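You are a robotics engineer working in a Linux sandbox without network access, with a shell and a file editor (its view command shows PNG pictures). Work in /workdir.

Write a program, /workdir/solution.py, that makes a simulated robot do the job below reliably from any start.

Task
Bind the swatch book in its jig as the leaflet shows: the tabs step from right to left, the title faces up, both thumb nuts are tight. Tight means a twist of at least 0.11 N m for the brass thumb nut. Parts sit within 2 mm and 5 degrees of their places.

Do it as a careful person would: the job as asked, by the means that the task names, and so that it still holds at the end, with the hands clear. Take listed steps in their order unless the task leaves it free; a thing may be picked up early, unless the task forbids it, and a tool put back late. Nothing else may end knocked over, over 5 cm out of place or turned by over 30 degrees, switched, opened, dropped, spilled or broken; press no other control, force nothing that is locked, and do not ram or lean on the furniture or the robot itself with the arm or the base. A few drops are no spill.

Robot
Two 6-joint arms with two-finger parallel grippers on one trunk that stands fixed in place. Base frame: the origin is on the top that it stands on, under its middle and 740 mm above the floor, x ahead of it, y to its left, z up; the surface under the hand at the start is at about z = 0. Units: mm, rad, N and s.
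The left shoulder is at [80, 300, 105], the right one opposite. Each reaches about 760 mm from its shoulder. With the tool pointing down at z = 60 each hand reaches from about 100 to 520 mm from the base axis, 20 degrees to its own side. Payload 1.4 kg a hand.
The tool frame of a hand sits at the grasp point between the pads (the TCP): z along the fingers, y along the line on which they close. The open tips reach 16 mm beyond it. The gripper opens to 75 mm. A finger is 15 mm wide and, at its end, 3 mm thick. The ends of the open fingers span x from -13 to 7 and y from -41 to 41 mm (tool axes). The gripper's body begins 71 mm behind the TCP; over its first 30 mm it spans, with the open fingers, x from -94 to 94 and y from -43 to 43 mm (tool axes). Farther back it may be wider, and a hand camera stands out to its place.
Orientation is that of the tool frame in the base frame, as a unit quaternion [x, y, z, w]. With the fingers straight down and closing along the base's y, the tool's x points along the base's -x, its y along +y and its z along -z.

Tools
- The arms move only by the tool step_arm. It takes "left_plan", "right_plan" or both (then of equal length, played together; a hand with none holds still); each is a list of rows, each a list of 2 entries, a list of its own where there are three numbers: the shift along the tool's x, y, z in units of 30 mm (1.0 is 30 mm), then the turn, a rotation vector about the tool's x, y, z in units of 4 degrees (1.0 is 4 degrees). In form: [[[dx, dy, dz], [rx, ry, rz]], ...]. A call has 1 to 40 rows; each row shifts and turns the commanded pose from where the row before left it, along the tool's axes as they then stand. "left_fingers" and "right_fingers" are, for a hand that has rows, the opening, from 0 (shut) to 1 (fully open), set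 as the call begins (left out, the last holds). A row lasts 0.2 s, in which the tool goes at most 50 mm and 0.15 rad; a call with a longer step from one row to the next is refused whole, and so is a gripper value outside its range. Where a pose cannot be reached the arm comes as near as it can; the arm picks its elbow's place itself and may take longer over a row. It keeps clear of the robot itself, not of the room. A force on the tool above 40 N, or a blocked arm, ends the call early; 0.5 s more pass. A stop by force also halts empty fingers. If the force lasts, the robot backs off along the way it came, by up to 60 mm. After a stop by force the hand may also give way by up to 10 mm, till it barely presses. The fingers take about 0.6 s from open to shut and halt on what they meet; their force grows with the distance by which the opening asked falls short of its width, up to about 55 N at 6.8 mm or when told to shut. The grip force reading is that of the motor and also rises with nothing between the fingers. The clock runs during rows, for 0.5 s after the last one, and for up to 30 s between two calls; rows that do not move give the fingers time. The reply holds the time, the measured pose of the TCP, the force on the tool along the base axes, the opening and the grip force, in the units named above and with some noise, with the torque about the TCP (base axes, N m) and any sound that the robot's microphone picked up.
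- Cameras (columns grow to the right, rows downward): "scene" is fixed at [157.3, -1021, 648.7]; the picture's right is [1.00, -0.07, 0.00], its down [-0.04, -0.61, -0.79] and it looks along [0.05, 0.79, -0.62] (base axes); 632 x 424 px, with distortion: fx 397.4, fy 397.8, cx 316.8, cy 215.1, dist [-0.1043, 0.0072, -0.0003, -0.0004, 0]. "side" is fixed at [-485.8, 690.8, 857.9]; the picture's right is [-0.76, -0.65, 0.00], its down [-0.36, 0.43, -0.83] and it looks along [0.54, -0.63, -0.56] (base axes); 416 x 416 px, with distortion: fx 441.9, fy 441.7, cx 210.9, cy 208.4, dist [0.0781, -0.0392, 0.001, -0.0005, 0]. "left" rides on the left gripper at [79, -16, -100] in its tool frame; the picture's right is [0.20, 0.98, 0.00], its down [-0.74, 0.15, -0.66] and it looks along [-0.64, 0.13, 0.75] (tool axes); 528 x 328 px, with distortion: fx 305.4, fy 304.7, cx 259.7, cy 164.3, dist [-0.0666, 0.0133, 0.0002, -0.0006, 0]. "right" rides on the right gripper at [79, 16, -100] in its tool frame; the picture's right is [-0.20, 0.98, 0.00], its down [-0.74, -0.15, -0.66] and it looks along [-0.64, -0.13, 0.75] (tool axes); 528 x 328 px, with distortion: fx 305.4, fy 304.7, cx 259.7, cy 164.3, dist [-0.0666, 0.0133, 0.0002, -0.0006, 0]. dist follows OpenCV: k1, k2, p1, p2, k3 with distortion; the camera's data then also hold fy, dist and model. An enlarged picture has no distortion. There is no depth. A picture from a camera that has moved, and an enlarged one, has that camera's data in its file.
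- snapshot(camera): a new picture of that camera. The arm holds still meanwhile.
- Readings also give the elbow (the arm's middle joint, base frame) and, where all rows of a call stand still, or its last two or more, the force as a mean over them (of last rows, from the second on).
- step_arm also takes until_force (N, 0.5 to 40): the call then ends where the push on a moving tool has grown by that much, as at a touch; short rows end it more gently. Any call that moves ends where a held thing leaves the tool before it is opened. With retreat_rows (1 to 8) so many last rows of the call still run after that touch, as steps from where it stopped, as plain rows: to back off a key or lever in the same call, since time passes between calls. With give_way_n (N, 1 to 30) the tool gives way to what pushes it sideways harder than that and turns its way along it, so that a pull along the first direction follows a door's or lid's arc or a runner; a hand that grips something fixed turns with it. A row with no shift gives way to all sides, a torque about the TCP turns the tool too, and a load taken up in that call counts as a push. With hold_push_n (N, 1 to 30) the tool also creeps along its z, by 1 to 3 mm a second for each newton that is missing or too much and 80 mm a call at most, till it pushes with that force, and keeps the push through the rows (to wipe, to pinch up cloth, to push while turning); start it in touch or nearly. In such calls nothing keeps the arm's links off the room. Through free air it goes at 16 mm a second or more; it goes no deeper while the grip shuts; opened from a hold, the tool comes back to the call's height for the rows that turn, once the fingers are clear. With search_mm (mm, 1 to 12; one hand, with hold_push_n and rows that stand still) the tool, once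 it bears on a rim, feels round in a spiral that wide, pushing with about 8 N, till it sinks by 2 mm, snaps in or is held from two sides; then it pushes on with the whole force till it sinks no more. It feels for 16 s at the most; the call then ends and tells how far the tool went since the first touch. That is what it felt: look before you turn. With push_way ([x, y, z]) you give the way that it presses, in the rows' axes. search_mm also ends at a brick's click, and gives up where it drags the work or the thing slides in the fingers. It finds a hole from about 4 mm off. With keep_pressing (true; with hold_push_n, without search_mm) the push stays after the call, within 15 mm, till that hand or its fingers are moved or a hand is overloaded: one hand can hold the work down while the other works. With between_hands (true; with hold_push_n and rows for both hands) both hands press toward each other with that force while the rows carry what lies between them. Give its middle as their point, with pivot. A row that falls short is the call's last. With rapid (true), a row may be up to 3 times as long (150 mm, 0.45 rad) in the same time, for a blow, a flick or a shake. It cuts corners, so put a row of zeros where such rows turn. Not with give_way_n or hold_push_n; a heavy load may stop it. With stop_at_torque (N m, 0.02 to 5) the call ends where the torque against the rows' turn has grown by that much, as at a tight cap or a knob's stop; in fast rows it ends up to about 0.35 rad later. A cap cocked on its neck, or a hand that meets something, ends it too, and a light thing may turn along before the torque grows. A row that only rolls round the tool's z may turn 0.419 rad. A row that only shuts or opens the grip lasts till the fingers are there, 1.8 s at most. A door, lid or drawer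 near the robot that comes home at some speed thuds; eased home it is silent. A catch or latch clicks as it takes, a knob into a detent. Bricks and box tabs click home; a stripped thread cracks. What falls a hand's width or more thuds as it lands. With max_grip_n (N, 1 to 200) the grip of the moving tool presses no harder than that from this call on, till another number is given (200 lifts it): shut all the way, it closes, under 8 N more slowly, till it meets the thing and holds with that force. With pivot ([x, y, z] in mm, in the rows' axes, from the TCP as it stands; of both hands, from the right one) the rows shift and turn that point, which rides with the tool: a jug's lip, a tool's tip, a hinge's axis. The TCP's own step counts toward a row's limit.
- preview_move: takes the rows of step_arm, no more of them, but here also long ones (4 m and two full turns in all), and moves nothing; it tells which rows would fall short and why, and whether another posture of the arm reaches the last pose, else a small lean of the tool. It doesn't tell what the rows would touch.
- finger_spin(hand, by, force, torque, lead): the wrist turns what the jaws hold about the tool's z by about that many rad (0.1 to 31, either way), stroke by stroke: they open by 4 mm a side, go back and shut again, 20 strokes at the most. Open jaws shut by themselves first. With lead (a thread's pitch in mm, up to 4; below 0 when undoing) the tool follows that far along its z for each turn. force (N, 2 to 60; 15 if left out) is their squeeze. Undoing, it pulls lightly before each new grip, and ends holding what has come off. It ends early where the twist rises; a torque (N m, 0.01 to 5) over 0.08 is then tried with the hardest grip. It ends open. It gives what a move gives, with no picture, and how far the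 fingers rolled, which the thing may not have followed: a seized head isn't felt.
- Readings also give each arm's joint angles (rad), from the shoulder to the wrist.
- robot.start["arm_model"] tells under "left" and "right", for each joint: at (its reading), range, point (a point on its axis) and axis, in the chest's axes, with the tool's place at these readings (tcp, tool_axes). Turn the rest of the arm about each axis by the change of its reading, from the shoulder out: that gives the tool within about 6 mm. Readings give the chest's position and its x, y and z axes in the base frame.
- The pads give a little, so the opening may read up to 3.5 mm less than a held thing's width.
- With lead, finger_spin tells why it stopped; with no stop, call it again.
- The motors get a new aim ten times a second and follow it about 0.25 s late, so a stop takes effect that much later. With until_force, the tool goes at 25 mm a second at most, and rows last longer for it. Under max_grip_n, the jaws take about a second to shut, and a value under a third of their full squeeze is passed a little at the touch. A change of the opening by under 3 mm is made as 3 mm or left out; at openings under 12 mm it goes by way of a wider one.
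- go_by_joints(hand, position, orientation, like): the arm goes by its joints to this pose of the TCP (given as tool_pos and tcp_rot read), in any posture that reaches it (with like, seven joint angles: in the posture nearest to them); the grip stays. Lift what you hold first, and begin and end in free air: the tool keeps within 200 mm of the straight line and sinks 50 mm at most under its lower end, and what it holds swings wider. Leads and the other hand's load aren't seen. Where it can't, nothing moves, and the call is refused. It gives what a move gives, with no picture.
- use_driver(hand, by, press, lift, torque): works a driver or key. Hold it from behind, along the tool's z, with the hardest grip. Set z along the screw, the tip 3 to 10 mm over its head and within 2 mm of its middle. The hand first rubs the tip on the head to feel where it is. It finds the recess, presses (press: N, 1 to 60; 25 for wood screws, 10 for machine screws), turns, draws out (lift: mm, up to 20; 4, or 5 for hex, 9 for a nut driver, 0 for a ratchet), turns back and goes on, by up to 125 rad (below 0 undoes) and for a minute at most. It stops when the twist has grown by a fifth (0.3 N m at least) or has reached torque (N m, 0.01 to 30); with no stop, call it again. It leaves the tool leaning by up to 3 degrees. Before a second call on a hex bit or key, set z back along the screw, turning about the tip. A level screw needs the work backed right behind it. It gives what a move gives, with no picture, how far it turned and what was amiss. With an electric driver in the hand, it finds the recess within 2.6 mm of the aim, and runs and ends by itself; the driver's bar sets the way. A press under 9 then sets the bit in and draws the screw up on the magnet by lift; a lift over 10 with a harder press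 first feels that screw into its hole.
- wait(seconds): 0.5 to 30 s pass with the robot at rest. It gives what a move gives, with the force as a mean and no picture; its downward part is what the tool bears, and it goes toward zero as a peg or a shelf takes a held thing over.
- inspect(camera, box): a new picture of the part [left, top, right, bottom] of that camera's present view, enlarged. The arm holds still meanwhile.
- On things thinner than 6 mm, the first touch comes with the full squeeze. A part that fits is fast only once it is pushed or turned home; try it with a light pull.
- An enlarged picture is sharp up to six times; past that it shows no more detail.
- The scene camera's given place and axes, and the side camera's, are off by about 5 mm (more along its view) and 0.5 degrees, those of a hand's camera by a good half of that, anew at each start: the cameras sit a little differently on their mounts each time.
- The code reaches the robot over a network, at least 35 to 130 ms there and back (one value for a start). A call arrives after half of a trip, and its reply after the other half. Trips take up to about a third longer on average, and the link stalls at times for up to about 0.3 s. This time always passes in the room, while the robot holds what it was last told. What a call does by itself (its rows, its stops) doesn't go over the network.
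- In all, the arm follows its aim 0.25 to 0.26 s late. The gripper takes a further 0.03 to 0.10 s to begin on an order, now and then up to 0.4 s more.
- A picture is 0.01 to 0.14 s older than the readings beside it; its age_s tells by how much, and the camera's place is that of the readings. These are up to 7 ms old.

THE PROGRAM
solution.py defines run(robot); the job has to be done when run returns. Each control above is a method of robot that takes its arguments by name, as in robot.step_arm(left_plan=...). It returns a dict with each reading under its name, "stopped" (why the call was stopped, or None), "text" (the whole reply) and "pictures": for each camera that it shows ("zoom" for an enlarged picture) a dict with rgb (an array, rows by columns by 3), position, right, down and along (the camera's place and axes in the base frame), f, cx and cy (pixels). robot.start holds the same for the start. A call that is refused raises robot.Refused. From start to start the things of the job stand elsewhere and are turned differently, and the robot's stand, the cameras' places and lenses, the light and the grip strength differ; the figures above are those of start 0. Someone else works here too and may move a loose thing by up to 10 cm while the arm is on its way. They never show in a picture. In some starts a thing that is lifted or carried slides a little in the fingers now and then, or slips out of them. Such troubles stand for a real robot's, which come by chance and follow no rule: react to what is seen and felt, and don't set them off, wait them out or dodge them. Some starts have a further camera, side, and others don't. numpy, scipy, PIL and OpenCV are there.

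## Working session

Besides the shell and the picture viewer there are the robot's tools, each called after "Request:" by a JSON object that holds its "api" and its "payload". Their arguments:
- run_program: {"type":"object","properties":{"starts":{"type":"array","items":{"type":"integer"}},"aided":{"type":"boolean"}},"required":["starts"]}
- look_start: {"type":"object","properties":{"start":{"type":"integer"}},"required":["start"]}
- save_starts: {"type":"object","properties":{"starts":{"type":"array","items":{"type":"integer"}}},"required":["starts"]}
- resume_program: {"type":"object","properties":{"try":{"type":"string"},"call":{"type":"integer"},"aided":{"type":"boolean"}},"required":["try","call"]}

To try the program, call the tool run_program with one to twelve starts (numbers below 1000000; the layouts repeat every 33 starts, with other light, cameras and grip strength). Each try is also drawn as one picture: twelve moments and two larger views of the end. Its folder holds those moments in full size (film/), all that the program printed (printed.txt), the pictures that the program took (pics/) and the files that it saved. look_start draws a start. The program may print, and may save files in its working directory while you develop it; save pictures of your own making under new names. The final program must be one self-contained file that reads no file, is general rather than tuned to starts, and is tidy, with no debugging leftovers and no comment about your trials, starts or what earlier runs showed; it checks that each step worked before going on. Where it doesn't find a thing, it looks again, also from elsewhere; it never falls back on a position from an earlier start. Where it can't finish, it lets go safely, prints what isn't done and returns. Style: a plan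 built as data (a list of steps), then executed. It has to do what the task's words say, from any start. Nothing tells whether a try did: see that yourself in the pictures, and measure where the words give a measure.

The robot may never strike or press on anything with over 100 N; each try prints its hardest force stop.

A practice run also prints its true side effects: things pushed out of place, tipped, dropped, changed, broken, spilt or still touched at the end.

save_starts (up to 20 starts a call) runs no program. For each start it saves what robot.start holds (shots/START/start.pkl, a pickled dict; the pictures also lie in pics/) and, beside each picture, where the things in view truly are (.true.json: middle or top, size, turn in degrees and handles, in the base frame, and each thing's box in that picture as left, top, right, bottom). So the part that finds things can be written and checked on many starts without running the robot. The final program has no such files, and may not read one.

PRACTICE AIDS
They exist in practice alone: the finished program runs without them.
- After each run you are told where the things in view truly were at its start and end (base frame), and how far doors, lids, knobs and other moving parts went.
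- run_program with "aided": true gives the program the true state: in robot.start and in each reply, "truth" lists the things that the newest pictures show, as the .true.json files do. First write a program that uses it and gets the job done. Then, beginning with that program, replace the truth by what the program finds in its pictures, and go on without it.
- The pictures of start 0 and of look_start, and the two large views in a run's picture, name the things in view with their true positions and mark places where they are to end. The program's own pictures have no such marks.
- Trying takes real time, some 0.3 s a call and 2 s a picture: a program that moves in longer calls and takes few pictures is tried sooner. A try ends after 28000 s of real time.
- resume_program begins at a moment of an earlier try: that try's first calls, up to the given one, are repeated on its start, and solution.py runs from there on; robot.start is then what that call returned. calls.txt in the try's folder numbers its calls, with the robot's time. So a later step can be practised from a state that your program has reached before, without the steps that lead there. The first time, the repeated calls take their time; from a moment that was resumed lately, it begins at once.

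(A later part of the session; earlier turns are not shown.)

```bash
cd /workdir; cat src/p4.py src/p5.py
```

```text
# ---------------------------------------------------------------- the things and the map

class Thing:
    """A part or a fixture. Its place is None till it has been found."""

    def __init__(self, name, kind, size, outline=None, tab=None):
        self.name, self.kind, self.size, self.outline, self.tab = name, kind, np.array(size, float), outline, tab
        self.place = self.missed_at = None
        self.loose = kind != 'fixture'
        self.round = kind in ('washer', 'nut')
        self.support = SLAT_TOP if kind in ('board', 'washer') else 0.0

    def lose(self, place):
        self.place, self.missed_at, self.loose = None, place, True

    def covers(self, points, margin=0):
        """Which points of the room lie over it, or within a margin of it."""
        return (np.abs(carry(inv(self.place), points)[..., :2]) < self.size[:2] / 2 + margin).all(-1)

    @property
    def corners(self):
        return carry(self.place, box_corners(-self.size / 2, self.size / 2))[:, :2].astype(np.float32)

    def solids(self):
        """Convex pieces that cover it."""
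        if self.kind != 'board':
            return [np.vstack([arc((0, 0, z), self.size[0] / 2, 16)[:, :3] for z in (0, self.size[2])])]
        body = box_corners(BOARD * (-0.5, -0.5, 0), BOARD * (0.5, 0.5, 1))
        return [body] if self.tab is None else [body, box_corners(*tab_box(self.tab))]


class Map:
    """A Kalman filter over the arms' errors and the places of all things."""

    def __init__(self, arms, things):
        self.slots, end = {}, 0
        for member, size in [(arm, 9) for arm in arms] + [(thing, 6) for thing in things]:
            self.slots[member], end = slice(end, end + size), end + size
        self.spread = np.zeros((end, end))
        self.last_seen_from = {arm: arm.q for arm in arms}
        for arm in arms:
            self.loosen(arm, [0.03] * 6 + [8, 8, 4])

    def loosen(self, member, sigmas):
        self.spread[self.slots[member], self.slots[member]] += variances(*sigmas)

    def put(self, thing, place, sigmas):
        """Take a thing to be at a new place, give or take so much along and about its axes."""
        thing.place = place
        self.spread[self.slots[thing]] = self.spread[:, self.slots[thing]] = 0
        self.loosen(thing, sigmas)

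    def tie(self, thing, other, sigmas):
        """Take a thing to share the frame of another, give or take so much."""
        self.put(thing, other.place, sigmas)
        copy = np.eye(len(self.spread))
        copy[self.slots[thing], self.slots[other]] = np.eye(6)
        self.spread = copy @ self.spread @ copy.T

    def effect(self, view, place, thing=None):
        effect = np.zeros((6, len(self.spread)))
        effect[:, self.slots[view.arm]] = view.arm.sensitivity(view.q, place)
        if thing:
            effect[:, self.slots[thing]] = np.eye(6)
        return effect

    def doubt(self, view, place, thing=None):
        """The covariance of a pose as that view's camera sees it."""
        moved = min(1.0, np.abs(view.q - self.last_seen_from[view.arm]).max())
        self.last_seen_from[view.arm] = view.q
        self.loosen(view.arm, np.sqrt(moved) * np.repeat([0.004, 0.7], (6, 3)))
        effect = self.effect(view, place, thing)
        play = effect[:, self.slots[view.arm]] * np.repeat([0.0007, 0.1], (6, 3))
        return effect @ self.spread @ effect.T + play @ play.T

    def measure(self, view, thing, reaches, starts):
        """The best fit of a thing in a view, from several starts around its expected pose."""
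        expected, doubt = inv(view.camera) @ thing.place, self.doubt(view, thing.place, thing)
        return max((fit_outline(view, expected, thing.outline, reaches, doubt, expected @ start) for start in starts), key=merit)

    def correct(self, effect, doubt, change, spread=0.0):
        gain = self.spread @ effect.T @ np.linalg.inv(doubt)
        self.spread -= gain @ (doubt - spread) @ gain.T
        self.spread = (self.spread + self.spread.T) / 2
        change = gain @ change
        for member, slot in self.slots.items():
            if isinstance(member, Arm):
                member.errors = member.errors + change[slot]
            elif member.place is not None:
                member.place = member.place @ nudge(change[slot])

    def learn(self, view, thing, fit):
        self.correct(self.effect(view, thing.place, thing), fit.prior, fit.change, fit.spread)
        if thing.loose:
            self.level(thing)

    def level(self, thing):
        """Take a thing to lie flat on the slats or on the table, if it seems to; its usual support is the likelier."""
        effect = np.eye(len(self.spread))[self.slots[thing]][2:5]
        doubt = effect @ self.spread @ effect.T + variances(0.2, 0.002, 0.002)
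        misses = [offset(inv(thing.place) @ levelled(thing.place, z))[2:5] for z in (thing.support, SLAT_TOP - thing.support)]
        odds = [miss @ np.linalg.solve(doubt + variances(1.0, 0.02, 0.02), miss) for miss in misses] + np.array([0, 10])
        if odds.min() < 22:
            self.correct(effect, doubt, misses[odds.argmin()])


def surprise(fit):
    return fit.change @ np.linalg.solve(fit.prior, fit.change)


def merit(fit):
    return fit.count - 0.1 * min(surprise(fit), 100)


# ---------------------------------------------------------------- finding things

TABLE = np.stack(np.meshgrid(np.arange(-40, 760, 2.0), np.arange(-860, 660, 2.0), [0.0], indexing='ij'), -1)[:, :, 0]
ANYWHERE = (40, 40, 8, 0.08, 0.08, 0.2)


def plain_patches(view, tolerance):
    """The borders, as points of the room, and the masks of the patches of even colour in a view."""
    smooth = cv2.GaussianBlur(np.log(view.image + 25), (0, 0), 1.0)
    slope = np.sqrt((cv2.Sobel(smooth, -1, 1, 0) ** 2 + cv2.Sobel(smooth, -1, 0, 1) ** 2).mean(2)) / 8
    even = (slope < tolerance + 1.5 * np.median(slope)) & (view.hidden == 0)
    count, labels, stats, _ = cv2.connectedComponentsWithStats(even.astype(np.uint8), connectivity=4)
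    for label in 1 + np.flatnonzero(stats[1:, cv2.CC_STAT_AREA] > 300):
        mask = (labels == label).astype(np.uint8)
        border = max(cv2.findContours(mask, cv2.RETR_EXTERNAL, cv2.CHAIN_APPROX_SIMPLE)[0], key=len)
        yield view.ground(border, SLAT_TOP)[:, :2].astype(np.float32), mask


def oblong_guesses(view, width):
    """For each patch that may be the top of a board of that width, the poses that the board could have."""
    for tolerance in (0.01, 0.035):
        for border, _ in plain_patches(view, tolerance):
            centre, (long, short), angle = cv2.minAreaRect(border)
            if long < short:
                long, short, angle = short, long, angle + 90
            if 95 < long < 175 and width - 24 < short < width + 22:
                spare = BOARD[0] - long - 6
                yield [shift(*centre, 0, angle * DEG + flip) @ shift(along, short / 2 + 3 - width / 2)
                       for flip in (0, np.pi) for along in ((0,) if spare < 8 else (-spare / 2, spare / 2))]


def recognise(view, place, boards):
    """Which board has that pose in the camera's frame: the one whose tab, or title, shows there."""
    def tone(xs, ys):
        pixels = view.project(carry(place, [(x, y, BOARD[2]) for x in xs for y in ys]))
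        shown = view.shows(pixels)
        return np.median(np.log(view.sample(pixels[shown])[0] + 25), 0) if shown.mean() > 0.5 else np.full(3, np.nan)

    body = tone((-65, -55, -25, -10, 10, 25, 55, 65), [9])
    if np.linalg.norm(tone(range(-50, 51, 10), (-19, -12, -6)) - body) > 0.5:
        return next(board for board in boards if board.tab is None)
    matches = [board for board in boards if board.tab is not None
               and np.linalg.norm(tone(board.tab + np.array((-3.5, 0, 3.5)), (-25, -28, -30)) - body) < 0.2]
    return matches[0] if len(matches) == 1 else None


def round_guesses(view, kind):
    """Places for a washer, which is bluer than all around it, or for a nut, which is yellower."""
    z, sign, least = (SLAT_TOP, 1, 0.05) if kind == 'washer' else (0, -1, 0.18)
    pixels = view.pixels(TABLE + (0, 0, z + 5))
    colour = np.log(view.sample(pixels) + 25)
    hue = sign * cv2.GaussianBlur(colour[..., 2] - colour[..., 0], (0, 0), 0.8)
    hue[~view.shows(pixels)] = np.nan
    ways = [np.array([np.cos(angle), np.sin(angle)]) for angle in np.arange(12) * np.pi / 6]
    steps = np.stack([np.roll(hue, np.round(3.3 * way).astype(int), (0, 1)) - np.roll(hue, np.round(8 * way).astype(int), (0, 1))
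                      for way in ways])
    score = cv2.GaussianBlur(np.sort(np.nan_to_num(steps), 0)[2], (0, 0), 0.7)
    peaks = np.argwhere((score > least) & (score == cv2.dilate(score, np.ones((11, 11)))))
    return [shift(*TABLE[i, j, :2], z) for i, j in peaks]


def bare_table(view):
    """Where a view shows the bare table."""
    mask = np.zeros_like(view.hidden)
    for border, patch in plain_patches(view, 0.025):
        if cv2.contourArea(border) > 25000:
            mask |= patch
    pixels = view.pixels(TABLE)
    return view.shows(pixels) & (view.sample(pixels, mask) > 0)

# ---------------------------------------------------------------- the survey

def surveying(bearing, hand):
    """A posture in which the camera looks straight down from high up, clear of the fingers to one side."""
    return np.array([bearing, -0.1, 1.62, 1.45, 1.57 + 0.7 * hand, -1.57 * hand])


LOOKOUTS = {'right': [surveying(bearing, 1) for bearing in (-1.0, -0.6, -0.2, 0.2, 0.6, 1.0, 1.4)]
            + [surveying(bearing, -1) for bearing in (0.5, 0.15)],
            'left': [surveying(bearing, 1) for bearing in (-0.2, 0.2, 0.6, 1.0, 1.4)]
            + [surveying(bearing, -1) for bearing in (0.5, 0.15)]}
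OTHER_LOOKOUTS = np.array([(0, 0, 0, 0, 0, 0), (-0.2, 0.15, -0.25, 0, 0, 0), (-0.1, -0.15, 0.1, 0, 0, 0)])
TUCKED = np.array([0.0, 1.55, 1.45, 1.57, 0.0])
PARKED = np.array([-0.8, 0.0, 1.65, 1.45, 1.57, 0.0])
REACH = 700


def around(step, count=1):
    grid = step * np.arange(-count, count + 1)
    return [shift(x, y) for x in grid for y in grid]


class Workplace:
    """The arms, the things, and what is known of their places."""

    def __init__(self, robot, parts):
        self.robot, self.parts = robot, parts
        self.arms = [Arm(robot, side) for side in ('right', 'left')]
        self.jig = Thing('jig', 'fixture', (230, 90, 8), jig_outline)
        self.top = Thing('top of the stack', 'fixture', BOARD, back_cover_outline)
        self.posts = Thing('posts', 'fixture', BOARD, posts_outline)
        self.things = [self.jig] + parts
        self.map = Map(self.arms, self.things + [self.posts, self.top])
        self.rests = []
        self.bare = np.zeros(TABLE.shape[:2], bool)
        self.extent = [arm.chain.foot for arm in self.arms]
        self.surveys = 0

    def raise_arm(self, arm, posture, **options):
        """Take an arm up from the table to a posture."""
        path = [posture]
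        if arm.tool[2, 3] < 170:
            path = [arm.overhead(arm.tool, 110), np.r_[arm.q[0], TUCKED], posture]
        arm.go(path, **options)

    def park(self, arm):
        if not arm.parked:
            self.raise_arm(arm, PARKED)
            arm.parked = True

    def engage(self, arm):
        """Clear the way for one arm."""
        for other in self.arms:
            if other is not arm:
                self.park(other)

    def look_from(self, arm, posture):
        self.engage(arm)
        self.raise_arm(arm, posture, gap=0)

    def survey(self):
        """Look over the table from above, each time from other places, and put all loose things on the map."""
        change = OTHER_LOOKOUTS[self.surveys % len(OTHER_LOOKOUTS)]
        self.surveys += 1
        for part in self.parts:
            if part.loose:
                part.place = None
        views = []
        for arm in self.arms:
            for posture in LOOKOUTS[arm.side]:
                self.look_from(arm, posture + change)
                views.append(arm.look())
                self.sight_oblongs(views[-1])
        for view in views:
            if any(thing.place is None and not thing.round for thing in self.things):
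                self.sight_oblongs(view)
        self.bare = np.any([bare_table(view) for view in views], 0)
        pickle.dump([(v.arm.side, v.q, v.image.astype(np.uint8), v.hidden) for v in views], open('sv%d.pkl' % self.surveys, 'wb'))  # DEBUG
        for kind in ('nut', 'washer'):
            self.sight_rounds(views, [part for part in self.parts if part.kind == kind])
        dbg('SURVEY', [(t.name[:6], None if t.place is None else np.round(offset(t.place) * D6)[[0, 1, 2, 5]].astype(int).tolist()) for t in self.things])  # DEBUG
        if self.jig.place is not None and not self.rests:
            self.outline_rests()
        self.extent += [corner for thing in self.things + self.rests if thing.place is not None for corner in thing.corners]

    def outline_rests(self):
        """The slats hardly stand out from the table, so a rest is taken to be the oblong around the parts on it."""
        lying = [part for part in self.parts if part.support and part.place is not None]
        for side in (-1, 1):
            group = [part.corners for part in lying if side * (inv(self.jig.place) @ part.place)[0, 3] > 0]
            if group:
                centre, size, angle = cv2.minAreaRect(np.vstack(group))
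                self.rests.append(Thing('rest', 'fixture', (size[0] + 30, size[1] + 30, SLAT_TOP)))
                self.rests[-1].place = shift(*centre, 0, angle * DEG)

    def search(self, part):
        """Look for a part from above, first where it went missing."""
        def distance(lookout):
            arm, posture = lookout
            return apart(arm.tool_at(posture) @ arm.mount, part.missed_at)

        lookouts = [(arm, posture + change) for arm in self.arms for posture in LOOKOUTS[arm.side] for change in OTHER_LOOKOUTS]
        for arm, posture in sorted(lookouts, key=distance)[:4]:
            self.look_from(arm, posture)
            if self.sight_part(arm.look(), part):
                return

    def sight_part(self, view, part):
        if part.round:
            self.sight_rounds([view], [other for other in self.parts if other.kind == part.kind])
        else:
            self.sight_oblongs(view)
        return part.place is not None

    def free_spots(self, part):
        """Poses on the bare table, amid the work, in which a part and the fingers have room; and a cost for each."""
        bare = self.bare.copy()
        for other in self.things + self.rests:
            if other.place is not None and other is not part:
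                bare &= ~other.covers(TABLE, 6)
        space = 2 * cv2.distanceTransform(np.pad(bare, 1).astype(np.uint8), cv2.DIST_L2, 5)[1:-1, 1:-1]
        hull = cv2.convexHull(np.array(self.extent, np.float32))
        spots = np.array([shift(x, y, 0, yaw) for x, y, _ in TABLE[::8, ::8][space[::8, ::8] > 44]
                          if cv2.pointPolygonTest(hull, (x, y), True) > 40
                          for yaw in ([0] if part.round else np.arange(0, 360, 15) * DEG)]).reshape(-1, 4, 4)
        room = np.full(len(spots), 70.0)
        for along in [0] if part.round else (-48, -24, 0, 24, 48):
            cells = np.round(((spots @ (along, 0, 0, 1))[:, :2] - TABLE[0, 0, :2]) / 2).astype(int)
            room = np.minimum(room, space[tuple(np.clip(cells, 0, np.array(bare.shape) - 1).T)])
        return spots[room > 44], (70 - room[room > 44]) / 8

    def guess(self, view, place, outline, reaches, start=None):
        """Fit an outline about a place where nothing is on the map yet."""
        return fit_outline(view, inv(view.camera) @ place, outline, reaches,
                           self.map.doubt(view, place) + variances(*ANYWHERE), start)

    def sight(self, view, thing, seen):
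        """Correct the map by a thing's pose in the camera's frame, or put the thing there."""
        place = view.camera @ seen
        if min(np.linalg.norm(place[:2, 3] - arm.chain.foot) for arm in self.arms) > REACH:
            return False
        fit = None if thing.place is None else self.map.measure(view, thing, (2, 1), [inv(thing.place) @ place])
        if fit is None or fit.share < 0.7 or surprise(fit) > 40:
            place = levelled(place, thing.support)
            check = self.guess(view, place, thing.outline, (2, 1), seen)
            if check.share < 0.75 or not (thing.loose or thing.place is None):
                return False
            self.map.put(thing, place, ANYWHERE if thing.loose else (40, 40, 0.1, 0.001, 0.001, 0.2))
            fit = self.map.measure(view, thing, (2, 1), [inv(place) @ view.camera @ check.place])
        self.map.learn(view, thing, fit)
        return True

    def sight_oblongs(self, view):
        """Find the jig and the loose boards that a view shows, and tell which."""
        boards = [part for part in self.parts if part.kind == 'board']
        seen = []
        for width, height, outline, least in ((56, 0, self.jig.outline, 150), (BOARD[1], SLAT_TOP, plain_outline, 80)):
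            for places in oblong_guesses(view, width):
                if any(thing.covers(places[0][:3, 3]) for thing in seen):
                    continue
                fit = max((self.guess(view, shift(z=height) @ place, outline, (8, 4, 2, 1)) for place in places),
                          key=lambda fit: fit.count)
                if fit.share > 0.78 and fit.count > least:
                    thing = recognise(view, fit.place, boards) if outline is plain_outline else self.jig
                    if thing and (thing.loose or thing is self.jig) and self.sight(view, thing, fit.place):
                        seen.append(thing)
        return seen

    def sight_rounds(self, views, parts):
        """Find those of the washers, or of the nuts, that have no place; an enlarged picture confirms each."""
        def is_known(view, place):
            point = view.pixels(place[:3, 3])
            return any(np.linalg.norm(view.pixels(part.place[:3, 3]) - point) < 16 * view.focal[0] / view.camera[2, 3]
                       for part in parts if part.place is not None)

        if all(part.place is not None for part in parts):
            return
        outline = parts[0].outline
        fits = [(view, self.guess(view, place, outline, (3, 1.5))) for view in views for place in round_guesses(view, parts[0].kind)]
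        for view, fit in sorted(fits, key=lambda pair: -pair[1].share * pair[1].count):
            wanted = next((part for part in parts if part.place is None), None)
            place = levelled(view.camera @ fit.place)
            if wanted and fit.share > 0.78 and not is_known(view, place):
                if np.abs(view.arm.q - view.q).max() > 0.01 or view.arm.parked:
                    self.look_from(view.arm, view.q)
                close = view.arm.zoom(place[:3, 3], 80)
                fit = max((self.guess(close, place @ start, outline, (3, 1.5, 1)) for start in around(4)), key=lambda fit: fit.count)
                dbg('round', wanted.name, place[:3, 3], fit.share, fit.count, (close.camera @ fit.place)[:3, 3])  # DEBUG
                centre = (close.camera @ fit.place)[:3, 3]
                on_book = self.jig.place is not None and self.jig.covers(centre)
                if fit.share > 0.75 and -25 < centre[2] < (75 if on_book else 30):
                    self.sight(close, wanted, fit.place)

    def track(self, view, thing, reach, least):
        """Look for a thing ever farther from where the map has it, up to so many mm; if it is there, correct the map."""
        fits = []
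        for step, count in ((1.5, 1), (2.5, 2), (4, 3), (6, 3)):
            fits.append(self.map.measure(view, thing, (step, max(step / 2, 1), 0.8), around(step, count)))
            if fits[-1].share > 0.9 and fits[-1].count > 15 or step * (count + 1) >= reach:
                break
        fit = max(fits, key=merit)
        good = fit.share > least and fit.count > 15
        dbg('  track', thing.name, fit.change * D6, '%.2f' % fit.share, fit.count, 's%.0f' % surprise(fit), 'sd', np.sqrt(np.diag(fit.prior))[:3], np.sqrt(np.diag(fit.spread))[:3], len(fits), good and surprise(fit) < 40)  # DEBUG
        pic(thing.name, view, [(fit.place, thing.outline, G_ if good else R_)], keep=not thing.loose and (inv(view.camera) @ thing.place, fit))  # DEBUG
        if good and surprise(fit) > 40:
            return thing.loose and fit.share > 0.85 and self.sight(view, thing, fit.place)
        if good:
            self.map.learn(view, thing, fit)
        return good
```

```bash
cd /workdir; cat src/p6.py src/p8.py src/dbg.py src/e22.py src/e23.py src/e24.py; cat resume.txt; cat thr.py
```

```text
# ---------------------------------------------------------------- choosing arm, grip and way

Hold = namedtuple('Hold', 'arm grip cost')
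Route = namedtuple('Route', 'arm grip spot')
Sweep = namedtuple('Sweep', 'grip first last')
FINGERS_DOWN = pose(np.diag([1.0, -1.0, -1.0]), (0, 0, FINGER_END))
HAND_CORNERS = np.array([(x, side * y, z) for x, y, z in ((3, 40, 10), (-8, 60, -55), (-72, 50, -50), (-65, 45, 16)) for side in (-1, 1)])
MAST = ((25, 0, 0), (-130, 0, 300), 54)
RELAY_COST = 10.0
TWISTS = np.linspace(-1.85, 1.85, 21)


def fingers(x=0.0, yaw=0.0, tilt=0.0, roll=0.0):
    """The tool's pose in a part's frame with the fingertips level with its underside."""
    lift = 6.5 * abs(np.sin(tilt)) - BOARD[1] / 2 * abs(np.sin(roll))
    return shift(x, 0, lift, yaw) @ pose(turn([roll, 0, 0]) @ turn([0, tilt, 0]), (0, 0, 0)) @ FINGERS_DOWN


def grips_of(part):
    """The ways to hold a part, each with a cost."""
    if part.round:
        sites = [(0, yaw, 0, 2 * abs(yaw)) for yaw in (0, -0.75, 0.75)]
    else:
        sites = [(x, yaw, roll, abs(x * np.cos(yaw) - 14) / 30 + (x / 45) ** 2 + 30 * abs(roll))
                 for x in (-60, -42, -25, -13, 13, 25, 42, 60) if part.tab is None or abs(x - part.tab) > 22
                 for yaw in (0, np.pi) for roll in ((0, -0.23, 0.23) if abs(x) in (25, 60) else (0,))]
    return [(fingers(x, yaw, tilt, roll), cost + 6 * abs(tilt) + 12 * tilt ** 2)
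            for x, yaw, roll, cost in sites for tilt in np.array([-16, -8, 0, 8, 16, 24, 33, 43]) * DEG]


def is_plain(grip):
    """Whether a grip is steady and central enough to bring a part on the posts with."""
    return abs(carry(grip, (0, 0, FINGER_END))[0]) < 34 and abs(grip[2, 1]) < 0.12 and abs(grip[2, 0]) < 0.48


def stance(arm, part, places):
    """A part's poses as an arm is to take them: a round part counts as facing the arm's foot."""
    if not part.round:
        return places
    places = np.array(places)
    x = unit(np.concatenate([arm.chain.foot - places[..., :2, 3], 0 * places[..., :1, 3]], -1))
    places[..., :3, :3] = np.stack([x, np.cross((0, 0, 1), x), x * 0 + (0, 0, 1)], -1)
    return places


def clearance(arm, tools):
    """About how far the hand is from the mast, from its arm's own base, from the other arm and from their foot plates."""
    x, y = arm.chain.foot
    bodies = [MAST, ((x, y, 0), (x, y, 112), 73), ((x, -y, 0), (x, -y, 400), 100)]
    bodies += [((x, side - 73, -30), (x, side + 73, -30), 62) for side in (y, -y)]
    corners = np.vstack([HAND_CORNERS, arm.given_mount[:3, 3] * (1.17, 1.3, 0.92)])
    points = corners @ np.swapaxes(tools[..., :3, :3], -1, -2) + tools[..., None, :3, 3]
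    least = np.inf
    for start, end, radius in bodies:
        way = np.subtract(end, start)
        along = np.clip((points - start) @ way / (way @ way), 0, 1)
        least = np.minimum(least, np.linalg.norm(points - start - along[..., None] * way, axis=-1).min(-1) - radius)
    return least


def effort(arm, tools):
    """How awkward poses of the tool, and those a little higher, are for an arm; infinite if it cannot take them."""
    room, clear = np.inf, clearance(arm, tools)
    for rise in (0, 25):
        q = arm.solve(shift(z=rise) @ tools)
        room = np.minimum(room, np.minimum(arm.chain.slack(q), np.nan_to_num(q[..., 2] - STRAIGHT_ELBOW)))
    cost = 0.4 / np.maximum(room, 0.06) + 12 * np.exp(-clear / 16)
    for place in arm.blocked:
        cost = cost + 12 * np.exp(-np.square((tools - place) / (0.5, 0.5, 0.3, 50)).sum((-1, -2)))
    return np.where((room > 0.06) & (clear > 0), cost, np.inf)


def can_twist(arm, nut, place, grip, twists):
    """By which of these angles the fingers can be turned about a nut, the way that tightens it."""
    tools = np.array([stance(arm, nut, place) @ shift(yaw=-twist) @ grip for twist in twists])
    return effort(arm, tools) < 9


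def plan_sweep(arm, nut, place):
    """The grip on a nut that allows the longest strokes, and the angles at which they begin and end."""
    sweeps = []
    for tilt in np.array([0, -8, 8, -16, 16]) * DEG:
        grip = shift(z=4.5) @ fingers(tilt=tilt)
        ends = np.flatnonzero(np.diff(np.r_[0, can_twist(arm, nut, place, grip, TWISTS), 0])).reshape(-1, 2)
        sweeps += [Sweep(grip, TWISTS[first], TWISTS[last - 1]) for first, last in ends if last - first > 4]
    if not sweeps:
        raise Trouble(f'there is no room to turn the {nut.name}')
    return max(sweeps, key=lambda sweep: sweep.last - sweep.first - 3 * abs(sweep.grip[2, 0]))


def delivery_cost(hold, part, goal):
    """What it costs to take a part down the posts to its goal, and to give a nut its first turn there."""
    if not is_plain(hold.grip):
        return np.inf
    places = np.array([goal, levelled(goal, POST_TOP), levelled(goal @ shift(y=0 if part.round else -24), POST_TOP)])
    cost = hold.cost + 25 * hold.grip[2, 0] ** 2 + effort(hold.arm, stance(hold.arm, part, places) @ hold.grip).max()
    if part.kind == 'nut':
        cost += 130 * max(0, abs(hold.grip[2, 0]) - 0.03) + 20 * (1 - np.cumprod(can_twist(hold.arm, part, places[1], hold.grip, TWISTS[10:])).mean())
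    return cost


def plan_route(arms, part, goal, spots, spot_costs, present=None):
    """The arm and grip to pick a part with, and the spot to set it down at if that grip cannot take it to the goal.

    present: the hold in which the part already is.
    """
    def costs(hold, places):
        return hold.cost + effort(hold.arm, stance(hold.arm, part, places) @ hold.grip)

    def handiest(holds, values):
        order = [k for k in np.argsort(values) if np.isfinite(values[k])]
        kinds = [(holds[k].arm, holds[k].grip[0, 0] > 0) for k in order]
        return [k for rank, k in enumerate(order) if kinds[:rank].count(kinds[rank]) < 4]

    holds = [Hold(arm, grip, cost) for arm in arms for grip, cost in grips_of(part)]
    level = np.array([abs(hold.grip[2, 1]) < 0.01 for hold in holds])
    if present:
        holds, level, first = holds + [present], np.r_[level, False], np.r_[np.full(len(holds), np.inf), 0]
    else:
        first = np.where(level | (part.place[2, 3] > 9), [costs(hold, part.place) for hold in holds], np.inf)
    direct = np.array([delivery_cost(hold, part, goal) for hold in holds])
    chosen = sorted({k for values in (first, direct, first + direct, [hold.cost for hold in holds]) for k in handiest(holds, values)})
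    holds, level, first, direct = [holds[k] for k in chosen], level[chosen], first[chosen], direct[chosen]
    at_spots, remaining = np.array([costs(hold, spots) for hold in holds]), direct
    for _ in range(2):
        onward = (at_spots + remaining[:, None])[level].min(0)
        by_spots = at_spots - [[hold.cost] for hold in holds] + spot_costs + RELAY_COST + onward
        remaining = np.minimum(direct, by_spots.min(1, initial=np.inf))
    best = (first + remaining).argmin()
    if np.isinf(first[best] + remaining[best]):
        raise Trouble(f'no arm can bring the {part.name} to the jig')
    return Route(*holds[best][:2], None if direct[best] <= remaining[best] else spots[by_spots[best].argmin()])


# ---------------------------------------------------------------- the plan

Step = namedtuple('Step', 'part action seat')
ATTEMPTS = 10
COLOURS = ['black', 'purple', 'blue', 'teal', 'green', 'yellow', 'orange', 'red', 'white']


def make_plan():
    """The leaflet's steps: each part, what is done with it, and its seat in the jig's frame."""
    tabs = [(4 - k) * TAB_PITCH for k in range(len(COLOURS))]
    boards = [Thing(f'{colour} board', 'board', BOARD, board_outline(tab), tab) for colour, tab in zip(COLOURS, tabs)]
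    boards.append(Thing('front cover', 'board', BOARD, board_outline(None)))
    top = layer(len(boards))[2, 3]
    plan = [Step(board, Binder.thread, layer(k)) for k, board in enumerate(boards)]
    for kind, size, outline, action, z in (('washer', WASHER, washer_outline, Binder.thread, top),
                                           ('nut', NUT, nut_outline, Binder.screw, top + WASHER[2])):
        plan += [Step(Thing(f'{which} {kind}', kind, size, outline), action, shift(*post[:2], z))
                 for which, post in zip(('first', 'second'), POSTS)]
    return plan


def carry_out(binder, step):
    """Do a step, with fresh attempts after trouble; tell if it is done."""
    for attempt in range(ATTEMPTS):
        try:
            if attempt:
                binder.recover()
            if attempt % 2 == 0 and binder.part:
                binder.put_back()
            checkpoint(binder, step.part.name)  # DEBUG
            step.action(binder, step.part, step.seat)
            return True
        except (Trouble, binder.robot.Refused) as trouble:
            print(f'{step.part.name}, attempt {attempt + 1}: {trouble}')
            dbg('TROUBLE', step.part.name, attempt, trouble)  # DEBUG
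            binder.robot.snapshot(camera='scene'); checkpoint(binder, 'trouble')  # DEBUG
    return False


def withdraw(binder):
    """Empty the hand and take both arms clear of the work."""
    actions = [binder.recover, lambda: binder.part and binder.put_back()] + [lambda arm=arm: binder.park(arm) for arm in binder.arms]
    for action in actions:
        try:
            action()
        except (Trouble, binder.robot.Refused) as trouble:
            print(f'While withdrawing: {trouble}')


def run(robot):
    robot = Counted(robot); pickle.dump(robot.start, open('start.pkl', 'wb'))  # DEBUG
    plan = make_plan()
    binder = Binder(robot, [step.part for step in plan])
    binder.calibrate()
    execute(binder, plan)


def execute(binder, plan):
    while plan and carry_out(binder, plan[0]):
        plan.pop(0)
    withdraw(binder)
    print('Not done: ' + ', '.join(step.part.name for step in plan) if plan else 'The book is bound.')

import pickle, time
np.set_printoptions(precision=2,suppress=True,linewidth=200)
D6=np.array([1,1,1,1/DEG,1/DEG,1/DEG])
G_,R_=(0,255,0),(0,0,255)
LOG=open('log.txt','w'); NPIC=[0]
def dbg(*a):
    print(NPIC[0],*[round(float(x),2) if isinstance(x,(float,np.floating)) else x for x in a],file=LOG); LOG.flush()
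def pic(name,view,items,s=1.5,keep=None):
    if keep: pickle.dump(dict(png=cv2.imencode('.png',np.dstack([view.image.astype(np.uint8),view.hidden]))[1],focal=view.focal,centre=view.centre,lens=view.lens,expected=keep[0],fit=tuple(keep[1]),name=name),open('k%03d.pkl'%NPIC[0],'wb'))
    im=cv2.resize(view.image[...,::-1].astype(np.uint8),None,fx=s,fy=s,interpolation=cv2.INTER_CUBIC)
    for place,outline,c in items:
        uv=view.project(carry(place,outline(inv(place)[:3,3])[:,:3]))
        for u in uv[view.shows(uv)]: cv2.circle(im,tuple(np.round(((u+.5)*s-.5)*16).astype(int)),14,c,-1,cv2.LINE_AA,4)
    cv2.imwrite('d%03d_%s.jpg'%(NPIC[0],name.replace(' ','')),im); NPIC[0]+=1
def gripstr(g):
    return 'x%.0f yaw%.0f tilt%.0f roll%.0f'%(carry(g,(0,0,16))[0],yaw_of(g)/DEG,-np.arcsin(g[2,0])/DEG,np.arcsin(g[2,1])/DEG)
class Counted:
    def __init__(s,robot,n=0): s._r=robot; s.n=n; s.start=robot.start; s.Refused=robot.Refused
    def __getattr__(s,k):
        f=getattr(s._r,k)
        def call(**a):
            s.n+=1; return f(**a)
        return call
AF='blocked errors sag friction way command mount parked q gap reply'.split()
def checkpoint(W,tag):
    st=dict(arms=[{k:getattr(a,k) for k in AF} for a in W.arms],things=[(t.place,t.loose,t.missed_at) for t in W.things],spread=W.map.spread,
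            top=W.top.place,post=W.posts.place,rests=[(t.size,t.place) for t in W.rests],w={k:getattr(W,k) for k in 'bare extent surveys grip'.split()},arm=W.arms.index(W.arm) if W.arm else None,part=W.things.index(W.part) if W.part else None,n=W.robot.n,tag=tag)
    for a in st['arms']: a['reply']={k:v for k,v in a['reply'].items() if k!='pictures'}
    pickle.dump(st,open('ck_%d.pkl'%W.robot.n,'wb')); dbg('CK',tag,'call',W.robot.n,'t',max(a.reply['time_s'] for a in W.arms))
def restore(robot,plan,folder,n):
    st=pickle.load(open('/workdir/runs/%s/ck_%d.pkl'%(folder,n),'rb'))
    robot=Counted(robot,n); robot.start=pickle.load(open('/workdir/runs/%s/start.pkl'%folder,'rb')); pickle.dump(robot.start,open('start.pkl','wb'))
    W=Binder(robot,[s.part for s in plan])
    for a,d in zip(W.arms,st['arms']): a.__dict__.update(d)
    for t,p in zip(W.things,st['things']): t.place,t.loose,t.missed_at=(*p,None)[:3]
    W.map.spread=st['spread']; W.__dict__.update(st['w']); W.map.last_seen_from={a:a.q for a in W.arms}
    W.arm=None if st['arm'] is None else W.arms[st['arm']]; W.part=None if st['part'] is None else W.things[st['part']]
    k=sum(not t.loose for t in W.parts[:10]); W.posts.place=st.get('post'); W.top.place=st.get('top')
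    if k: W.top.outline=raised(W.parts[k-1].outline,layer(k-1))
    W.map.spread=np.pad(W.map.spread,(0,120-len(W.map.spread)))
    for size,place in st.get('rests',[]): W.rests.append(Thing('rest','fixture',size)); W.rests[-1].place=place
    if not W.rests and W.jig.place is not None: W.outline_rests()
    return W
def run(robot):
    robot = Counted(robot); pickle.dump(robot.start, open('start.pkl', 'wb'))
    plan = make_plan()
    binder = Binder(robot, [step.part for step in plan])
    binder.calibrate()
    execute(binder, plan[:2])
def run(robot):
    def when(c): return max(a['reply']['time_s'] for a in pickle.load(open('/workdir/runs/%s/ck_%s.pkl'%(c[0],c[1]),'rb'))['arms'])
    c=min((l.split() for l in open('/workdir/resume.txt')),key=lambda c:abs(when(c)-robot.start['time_s']))
    plan=make_plan(); W=restore(robot,plan,c[0],int(c[1]))
    k=sum(not t.loose for t in W.parts)
    execute(W,plan[k:k+int(c[2])])
def run(robot):
    plan=make_plan(); W=restore(robot,plan,'034_start33',480)
    nut,_,seat=plan[12]
    W.bring(nut,seat)
    for k,(dx,dy) in enumerate([(0,0),(0,2),(0,-2),(2,0),(-2,0),(0,3.2),(0,-3.2),(0,0)]):
        if k in(0,4): W.approach(seat)
        W.align(seat@shift(dx,dy)); W.lower(POST_TOP-7); dbg('OFFSET',dx,dy); W.has_entered(seat,1,1)
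        if k<7:
            W.arm.rise(12,speed=6); dbg('LIFTED'); W.has_entered(seat,1,1)
    checkpoint(W,'onpost')
    W.first_turn(nut); dbg('TURNED'); W.has_entered(seat,1,1)
    W.arm.rise(12,speed=6); dbg('LIFTED'); W.has_entered(seat,1,1)
034_start33 480 2
034_start53 339 4
034_start44 311 1
import sys,re,glob
for f in sorted(glob.glob(f'runs/{sys.argv[1]}_start*/log.txt')):
    print(f.split('/')[1]); cur=[];name=''; good=0
    for l in open(f):
        n=l.split()[0]
        if ' route ' in l: m=re.search(r'route (\w+ \w).*\] (\w)\w+ (x\S+ yaw\S+ tilt\S+)',l); name=' '.join(m.groups()); cur=[]
        m=re.search(r'track (jig|posts|back cover|\w+ board|front cover) \[(.*?)\] (\S+) (\d+) s(\d+).* (True|False)',l)
        if m and (m[1] in('jig','posts') or not name.startswith(m[1].split()[0])):
            c=[float(x) for x in m[2].split()]
            cur.append((n if not cur else '')+f"{m[1][0]}{'' if m[6]=='True' else '!'}{m[3][1:] if m[3][0]=='0' else '1'}"+(f"({(c[0]**2+c[1]**2+c[2]**2)**.5:.0f})" if m[6]=='True' else ''))
        m=re.search(r'on posts \[(.*?)\] (\S+) (\S+)',l)
        if m:
            ok=float(m[2])<(50 if ' n ' in name else 48.5) and float(m[3])<3
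            if not ok or len(sys.argv)>2: print('  ',name,' '.join(cur),'=>',re.sub(' +',' ',m[1]),m[2],m[3],'OK' if ok else 'FAIL')
            good+=ok; cur=[]
    print('   good',good)
```

```bash
cd /workdir; ls runs | tail -30; grep -v "sink" runs/037_start33/log.txt | cut -c1-200 | head -120
```

```text
031_start1
031_start11
031_start12
031_start2
031_start20
031_start27
031_start3
031_start31
031_start4
031_start5
031_start6
031_start9
032_start0
033_start12
033_start31
034_start33
034_start35
034_start37
034_start42
034_start44
034_start45
034_start49
034_start53
034_start54
034_start60
034_start62
034_start64
035_start53
036_start33
037_start33
0 route first nut [ 528.81 -356.04   -0.07    0.01    0.      2.66] right x0 yaw0 tilt8 roll0 [ 408. -300.    0.] t 926.5
0   track first nut [-5.46 -2.23 -2.14  0.06  0.39  6.8 ] 0.96 81 s3 sd [4.19 5.49 3.98] [0.24 0.15 0.44] 2 True
1   track first nut [-0.33  2.29  0.08  0.03  0.28 -5.43] 0.99 83 s6 sd [1.07 1.14 1.19] [0.24 0.1  0.27] 1 True
2   track first nut [-0.11  0.12  0.34  0.06  0.08  0.01] 0.98 82 s1 sd [0.53 0.56 0.59] [0.19 0.08 0.22] 1 True
3   track first nut [ 0.    0.02  0.1   0.05  0.11 -0.14] 0.98 82 s0 sd [0.45 0.51 0.54] [0.18 0.08 0.2 ] 1 True
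4   down [-0.42  0.48 -3.97] [3.5, -1.1, 1.7] [ 526.42 -357.56    0.  ]
4   gap 18.2
4   hold [-0.53  0.24 -0.62 -0.1  -2.2   0.  ] 1.00 45 18.2
4   set [-0.   -0.14  0.15] [0.4, -0.7, 6.7]
4 route first nut [ 408.04 -300.22    0.     -0.     -0.   -179.88] right x0 yaw0 tilt-0 roll0 None t 965.0
4   track first nut [ 0.51  0.62 -1.5  -0.05 -0.07  0.07] 0.95 80 s0 sd [5.01 4.98 3.3 ] [0.21 0.07 0.41] 1 True
5   track first nut [ 0.35 -1.26 -0.27  0.07 -0.19  0.65] 0.96 81 s3 sd [0.91 0.79 0.82] [0.18 0.06 0.27] 1 True
6   track first nut [ 0.26 -0.07  0.05 -0.02 -0.15  0.13] 0.96 81 s0 sd [0.5  0.43 0.48] [0.16 0.06 0.23] 1 True
7   down [ 0.05  0.12 -3.15] [1.3, -0.9, 1.7] [ 408.8  -300.48   -0.01]
7   gap 18.2
7   lookout [ 0 16] [16.91 20.48] 3.21
7   hold [-0.13  0.28 -0.62 -0.23 -1.75 -0.  ] 1.00 44 18.2
7   track top of the stack [-2.94  2.67  0.19 -0.06  0.61 -0.13] 0.97 114 s5 sd [2.49 2.76 1.1 ] [0.09 0.22 0.2 ] 2 True
8   track posts [-0.82  0.88  0.22  0.07  0.04 -0.25] 1.00 32 s3 sd [0.73 0.8  0.37] [0.22 0.48 0.35] 1 True
9   settle [-0.27  0.15] 51.92
9   hold [-0.   -0.02 -0.02  0.02  0.08 -0.  ] 0.98 43 18.2
9   track top of the stack [ 0.25 -0.41  0.19 -0.08  0.02  0.05] 0.98 128 s1 sd [0.74 0.88 0.6 ] [0.07 0.17 0.13] 1 True
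10   seen [-0.41  0.4 ] 51.85
10 OFFSET 0 0
10   hold [-0.74 -0.02  0.13  0.03 -0.39 -0.  ] 0.98 41 18.2
10   track top of the stack [-0.18  0.32 -0.26  0.08  0.06 -0.23] 0.98 128 s7 sd [0.45 0.55 0.37] [0.07 0.14 0.12] 1 True
11   on posts [0.88 0.54] 48.91 1.17 [2.2, -0.2, 7.5]
11 LIFTED
11   hold [ 0.01  0.    0.01 -0.01 -0.1  -0.  ] 0.98 41 18.2
11   track top of the stack [-1.19  3.71  2.84  0.99  0.34  0.15] 0.86 113 s92 sd [0.44 0.53 0.35] [0.13 0.18 0.23] 2 False
12   on posts [2.35 0.64] 54.45 1.17 [-1.7, -1.6, -4.2]
12   settle [0.73 0.47] 52.12
12   settle [0.84 0.82] 53.0
12   settle [0.29 0.34] 53.17
12   hold [ 0.03  0.    0.06  0.01 -0.07 -0.  ] 0.98 41 18.2
12   track top of the stack [-0.34  2.39  3.19  0.59  0.33 -0.15] 0.98 126 s71 sd [0.5 0.6 0.4] [0.08 0.13 0.12] 2 False
13   seen [0.32 0.39] 53.3
13 OFFSET 0 2
13   hold [-0.01  0.   -0.01  0.08 -0.23 -0.  ] 0.98 41 18.2
13   track top of the stack [ 0.28  2.07  2.31  0.54  0.09 -0.  ] 0.96 123 s39 sd [0.51 0.62 0.41] [0.07 0.13 0.12] 2 True
14   on posts [1.12 0.49] 49.89 0.75 [4.5, 1.6, 11.0]
14 LIFTED
14   hold [0.04 0.   0.05 0.05 0.   0.  ] 0.98 41 18.2
14   track top of the stack [ 1.88  3.08  3.98  0.93 -0.03 -0.07] 0.65 84 s164 sd [0.48 0.57 0.38] [0.18 0.17 0.24] 2 False
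15   on posts [1.4  0.43] 56.47 0.93 [-0.4, -1.3, -6.4]
15   settle [-0.09  1.31] 52.99
15   settle [-1.75 -0.58] 52.2
15   settle [0.94 0.66] 54.87
15   settle [-0.34 -0.03] 54.96
15   hold [ 0.01 -0.01 -0.    0.09 -0.05 -0.  ] 0.98 41 18.2
15   track top of the stack [ 1.56 -0.77  2.36  0.35 -0.15 -0.12] 0.48 62 s58 sd [0.57 0.68 0.46] [0.2  0.19 0.28] 2 False
16   seen [-0.15  0.14] 55.22
16 OFFSET 0 -2
16   hold [-0.28  0.09 -0.51 -0.19 -2.36 -0.  ] 0.98 41 18.2
16   track top of the stack [ 1.94 -1.47 -0.97 -0.48 -0.27  0.08] 0.86 109 s15 sd [0.64 0.77 0.52] [0.18 0.19 0.24] 2 True
17   on posts [0.36 1.17] 49.49 1.36 [2.2, -0.8, 6.6]
17 LIFTED
17   hold [-0.01  0.03 -0.05 -0.12 -0.25  0.  ] 0.98 42 18.2
17   track top of the stack [-1.14  0.74  2.46  0.44  0.21  0.19] 0.74 98 s40 sd [0.52 0.61 0.44] [0.15 0.2  0.26] 2 True
18   on posts [-0.9  -0.73] 53.5 2.48 [0.9, -1.0, -5.7]
18   settle [-1.   -1.66] 54.1
18   settle [-0.03  0.61] 55.72
18   hold [ 0.16 -0.06  0.17  0.12  0.06  0.  ] 1.00 44 18.2
18   track top of the stack [ 3.19  0.27  3.84  0.31 -0.18 -0.34] 0.72 91 s134 sd [0.52 0.63 0.46] [0.19 0.21 0.27] 2 False
19   seen [-0.34  0.43] 55.78
19 OFFSET 2 0
19   hold [-0.17  0.07 -0.24 -0.14 -0.83  0.  ] 1.00 43 18.2
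19   track top of the stack [ 2.27 -1.42  0.17 -0.31 -0.17 -0.28] 0.98 124 s20 sd [0.6  0.72 0.52] [0.08 0.13 0.12] 1 True
20   on posts [1.18 0.16] 48.57 0.44 [0.3, -0.8, 6.7]
20 LIFTED
20   hold [-0.    0.   -0.01 -0.11 -0.13  0.  ] 1.00 43 18.2
20   track top of the stack [ 2.86  1.78  3.83  0.65 -0.22 -0.12] 0.79 100 s160 sd [0.5 0.6 0.4] [0.18 0.18 0.22] 2 False
21   on posts [ 0.79 -0.2 ] 55.64 0.68 [-0.6, -1.6, -5.8]
21   lookout [ 0 12] [15.91 20.12] 2.32
21   hold [ 0.16 -0.06  0.16  0.16  0.09 -0.  ] 1.00 44 18.2
21   track top of the stack [-7.66  6.    0.18  0.09  0.38 -1.15] 0.71 84 s41 sd [1.52 1.61 0.58] [0.16 0.2  0.26] 3 False
22   hold [ 0.06 -0.01  0.05  0.1  -0.05 -0.  ] 1.00 44 18.2
22   track top of the stack [-8.36  4.96  1.52 -0.46  0.6  -1.05] 0.73 87 s10 sd [4.62 5.16 3.83] [0.18 0.33 0.34] 4 True
23   track posts [-0.35 -0.52 -0.07 -0.03 -0.04  0.37] 0.41 13 s1 sd [0.75 0.84 0.47] [0.26 0.57 0.43] 1 False
```

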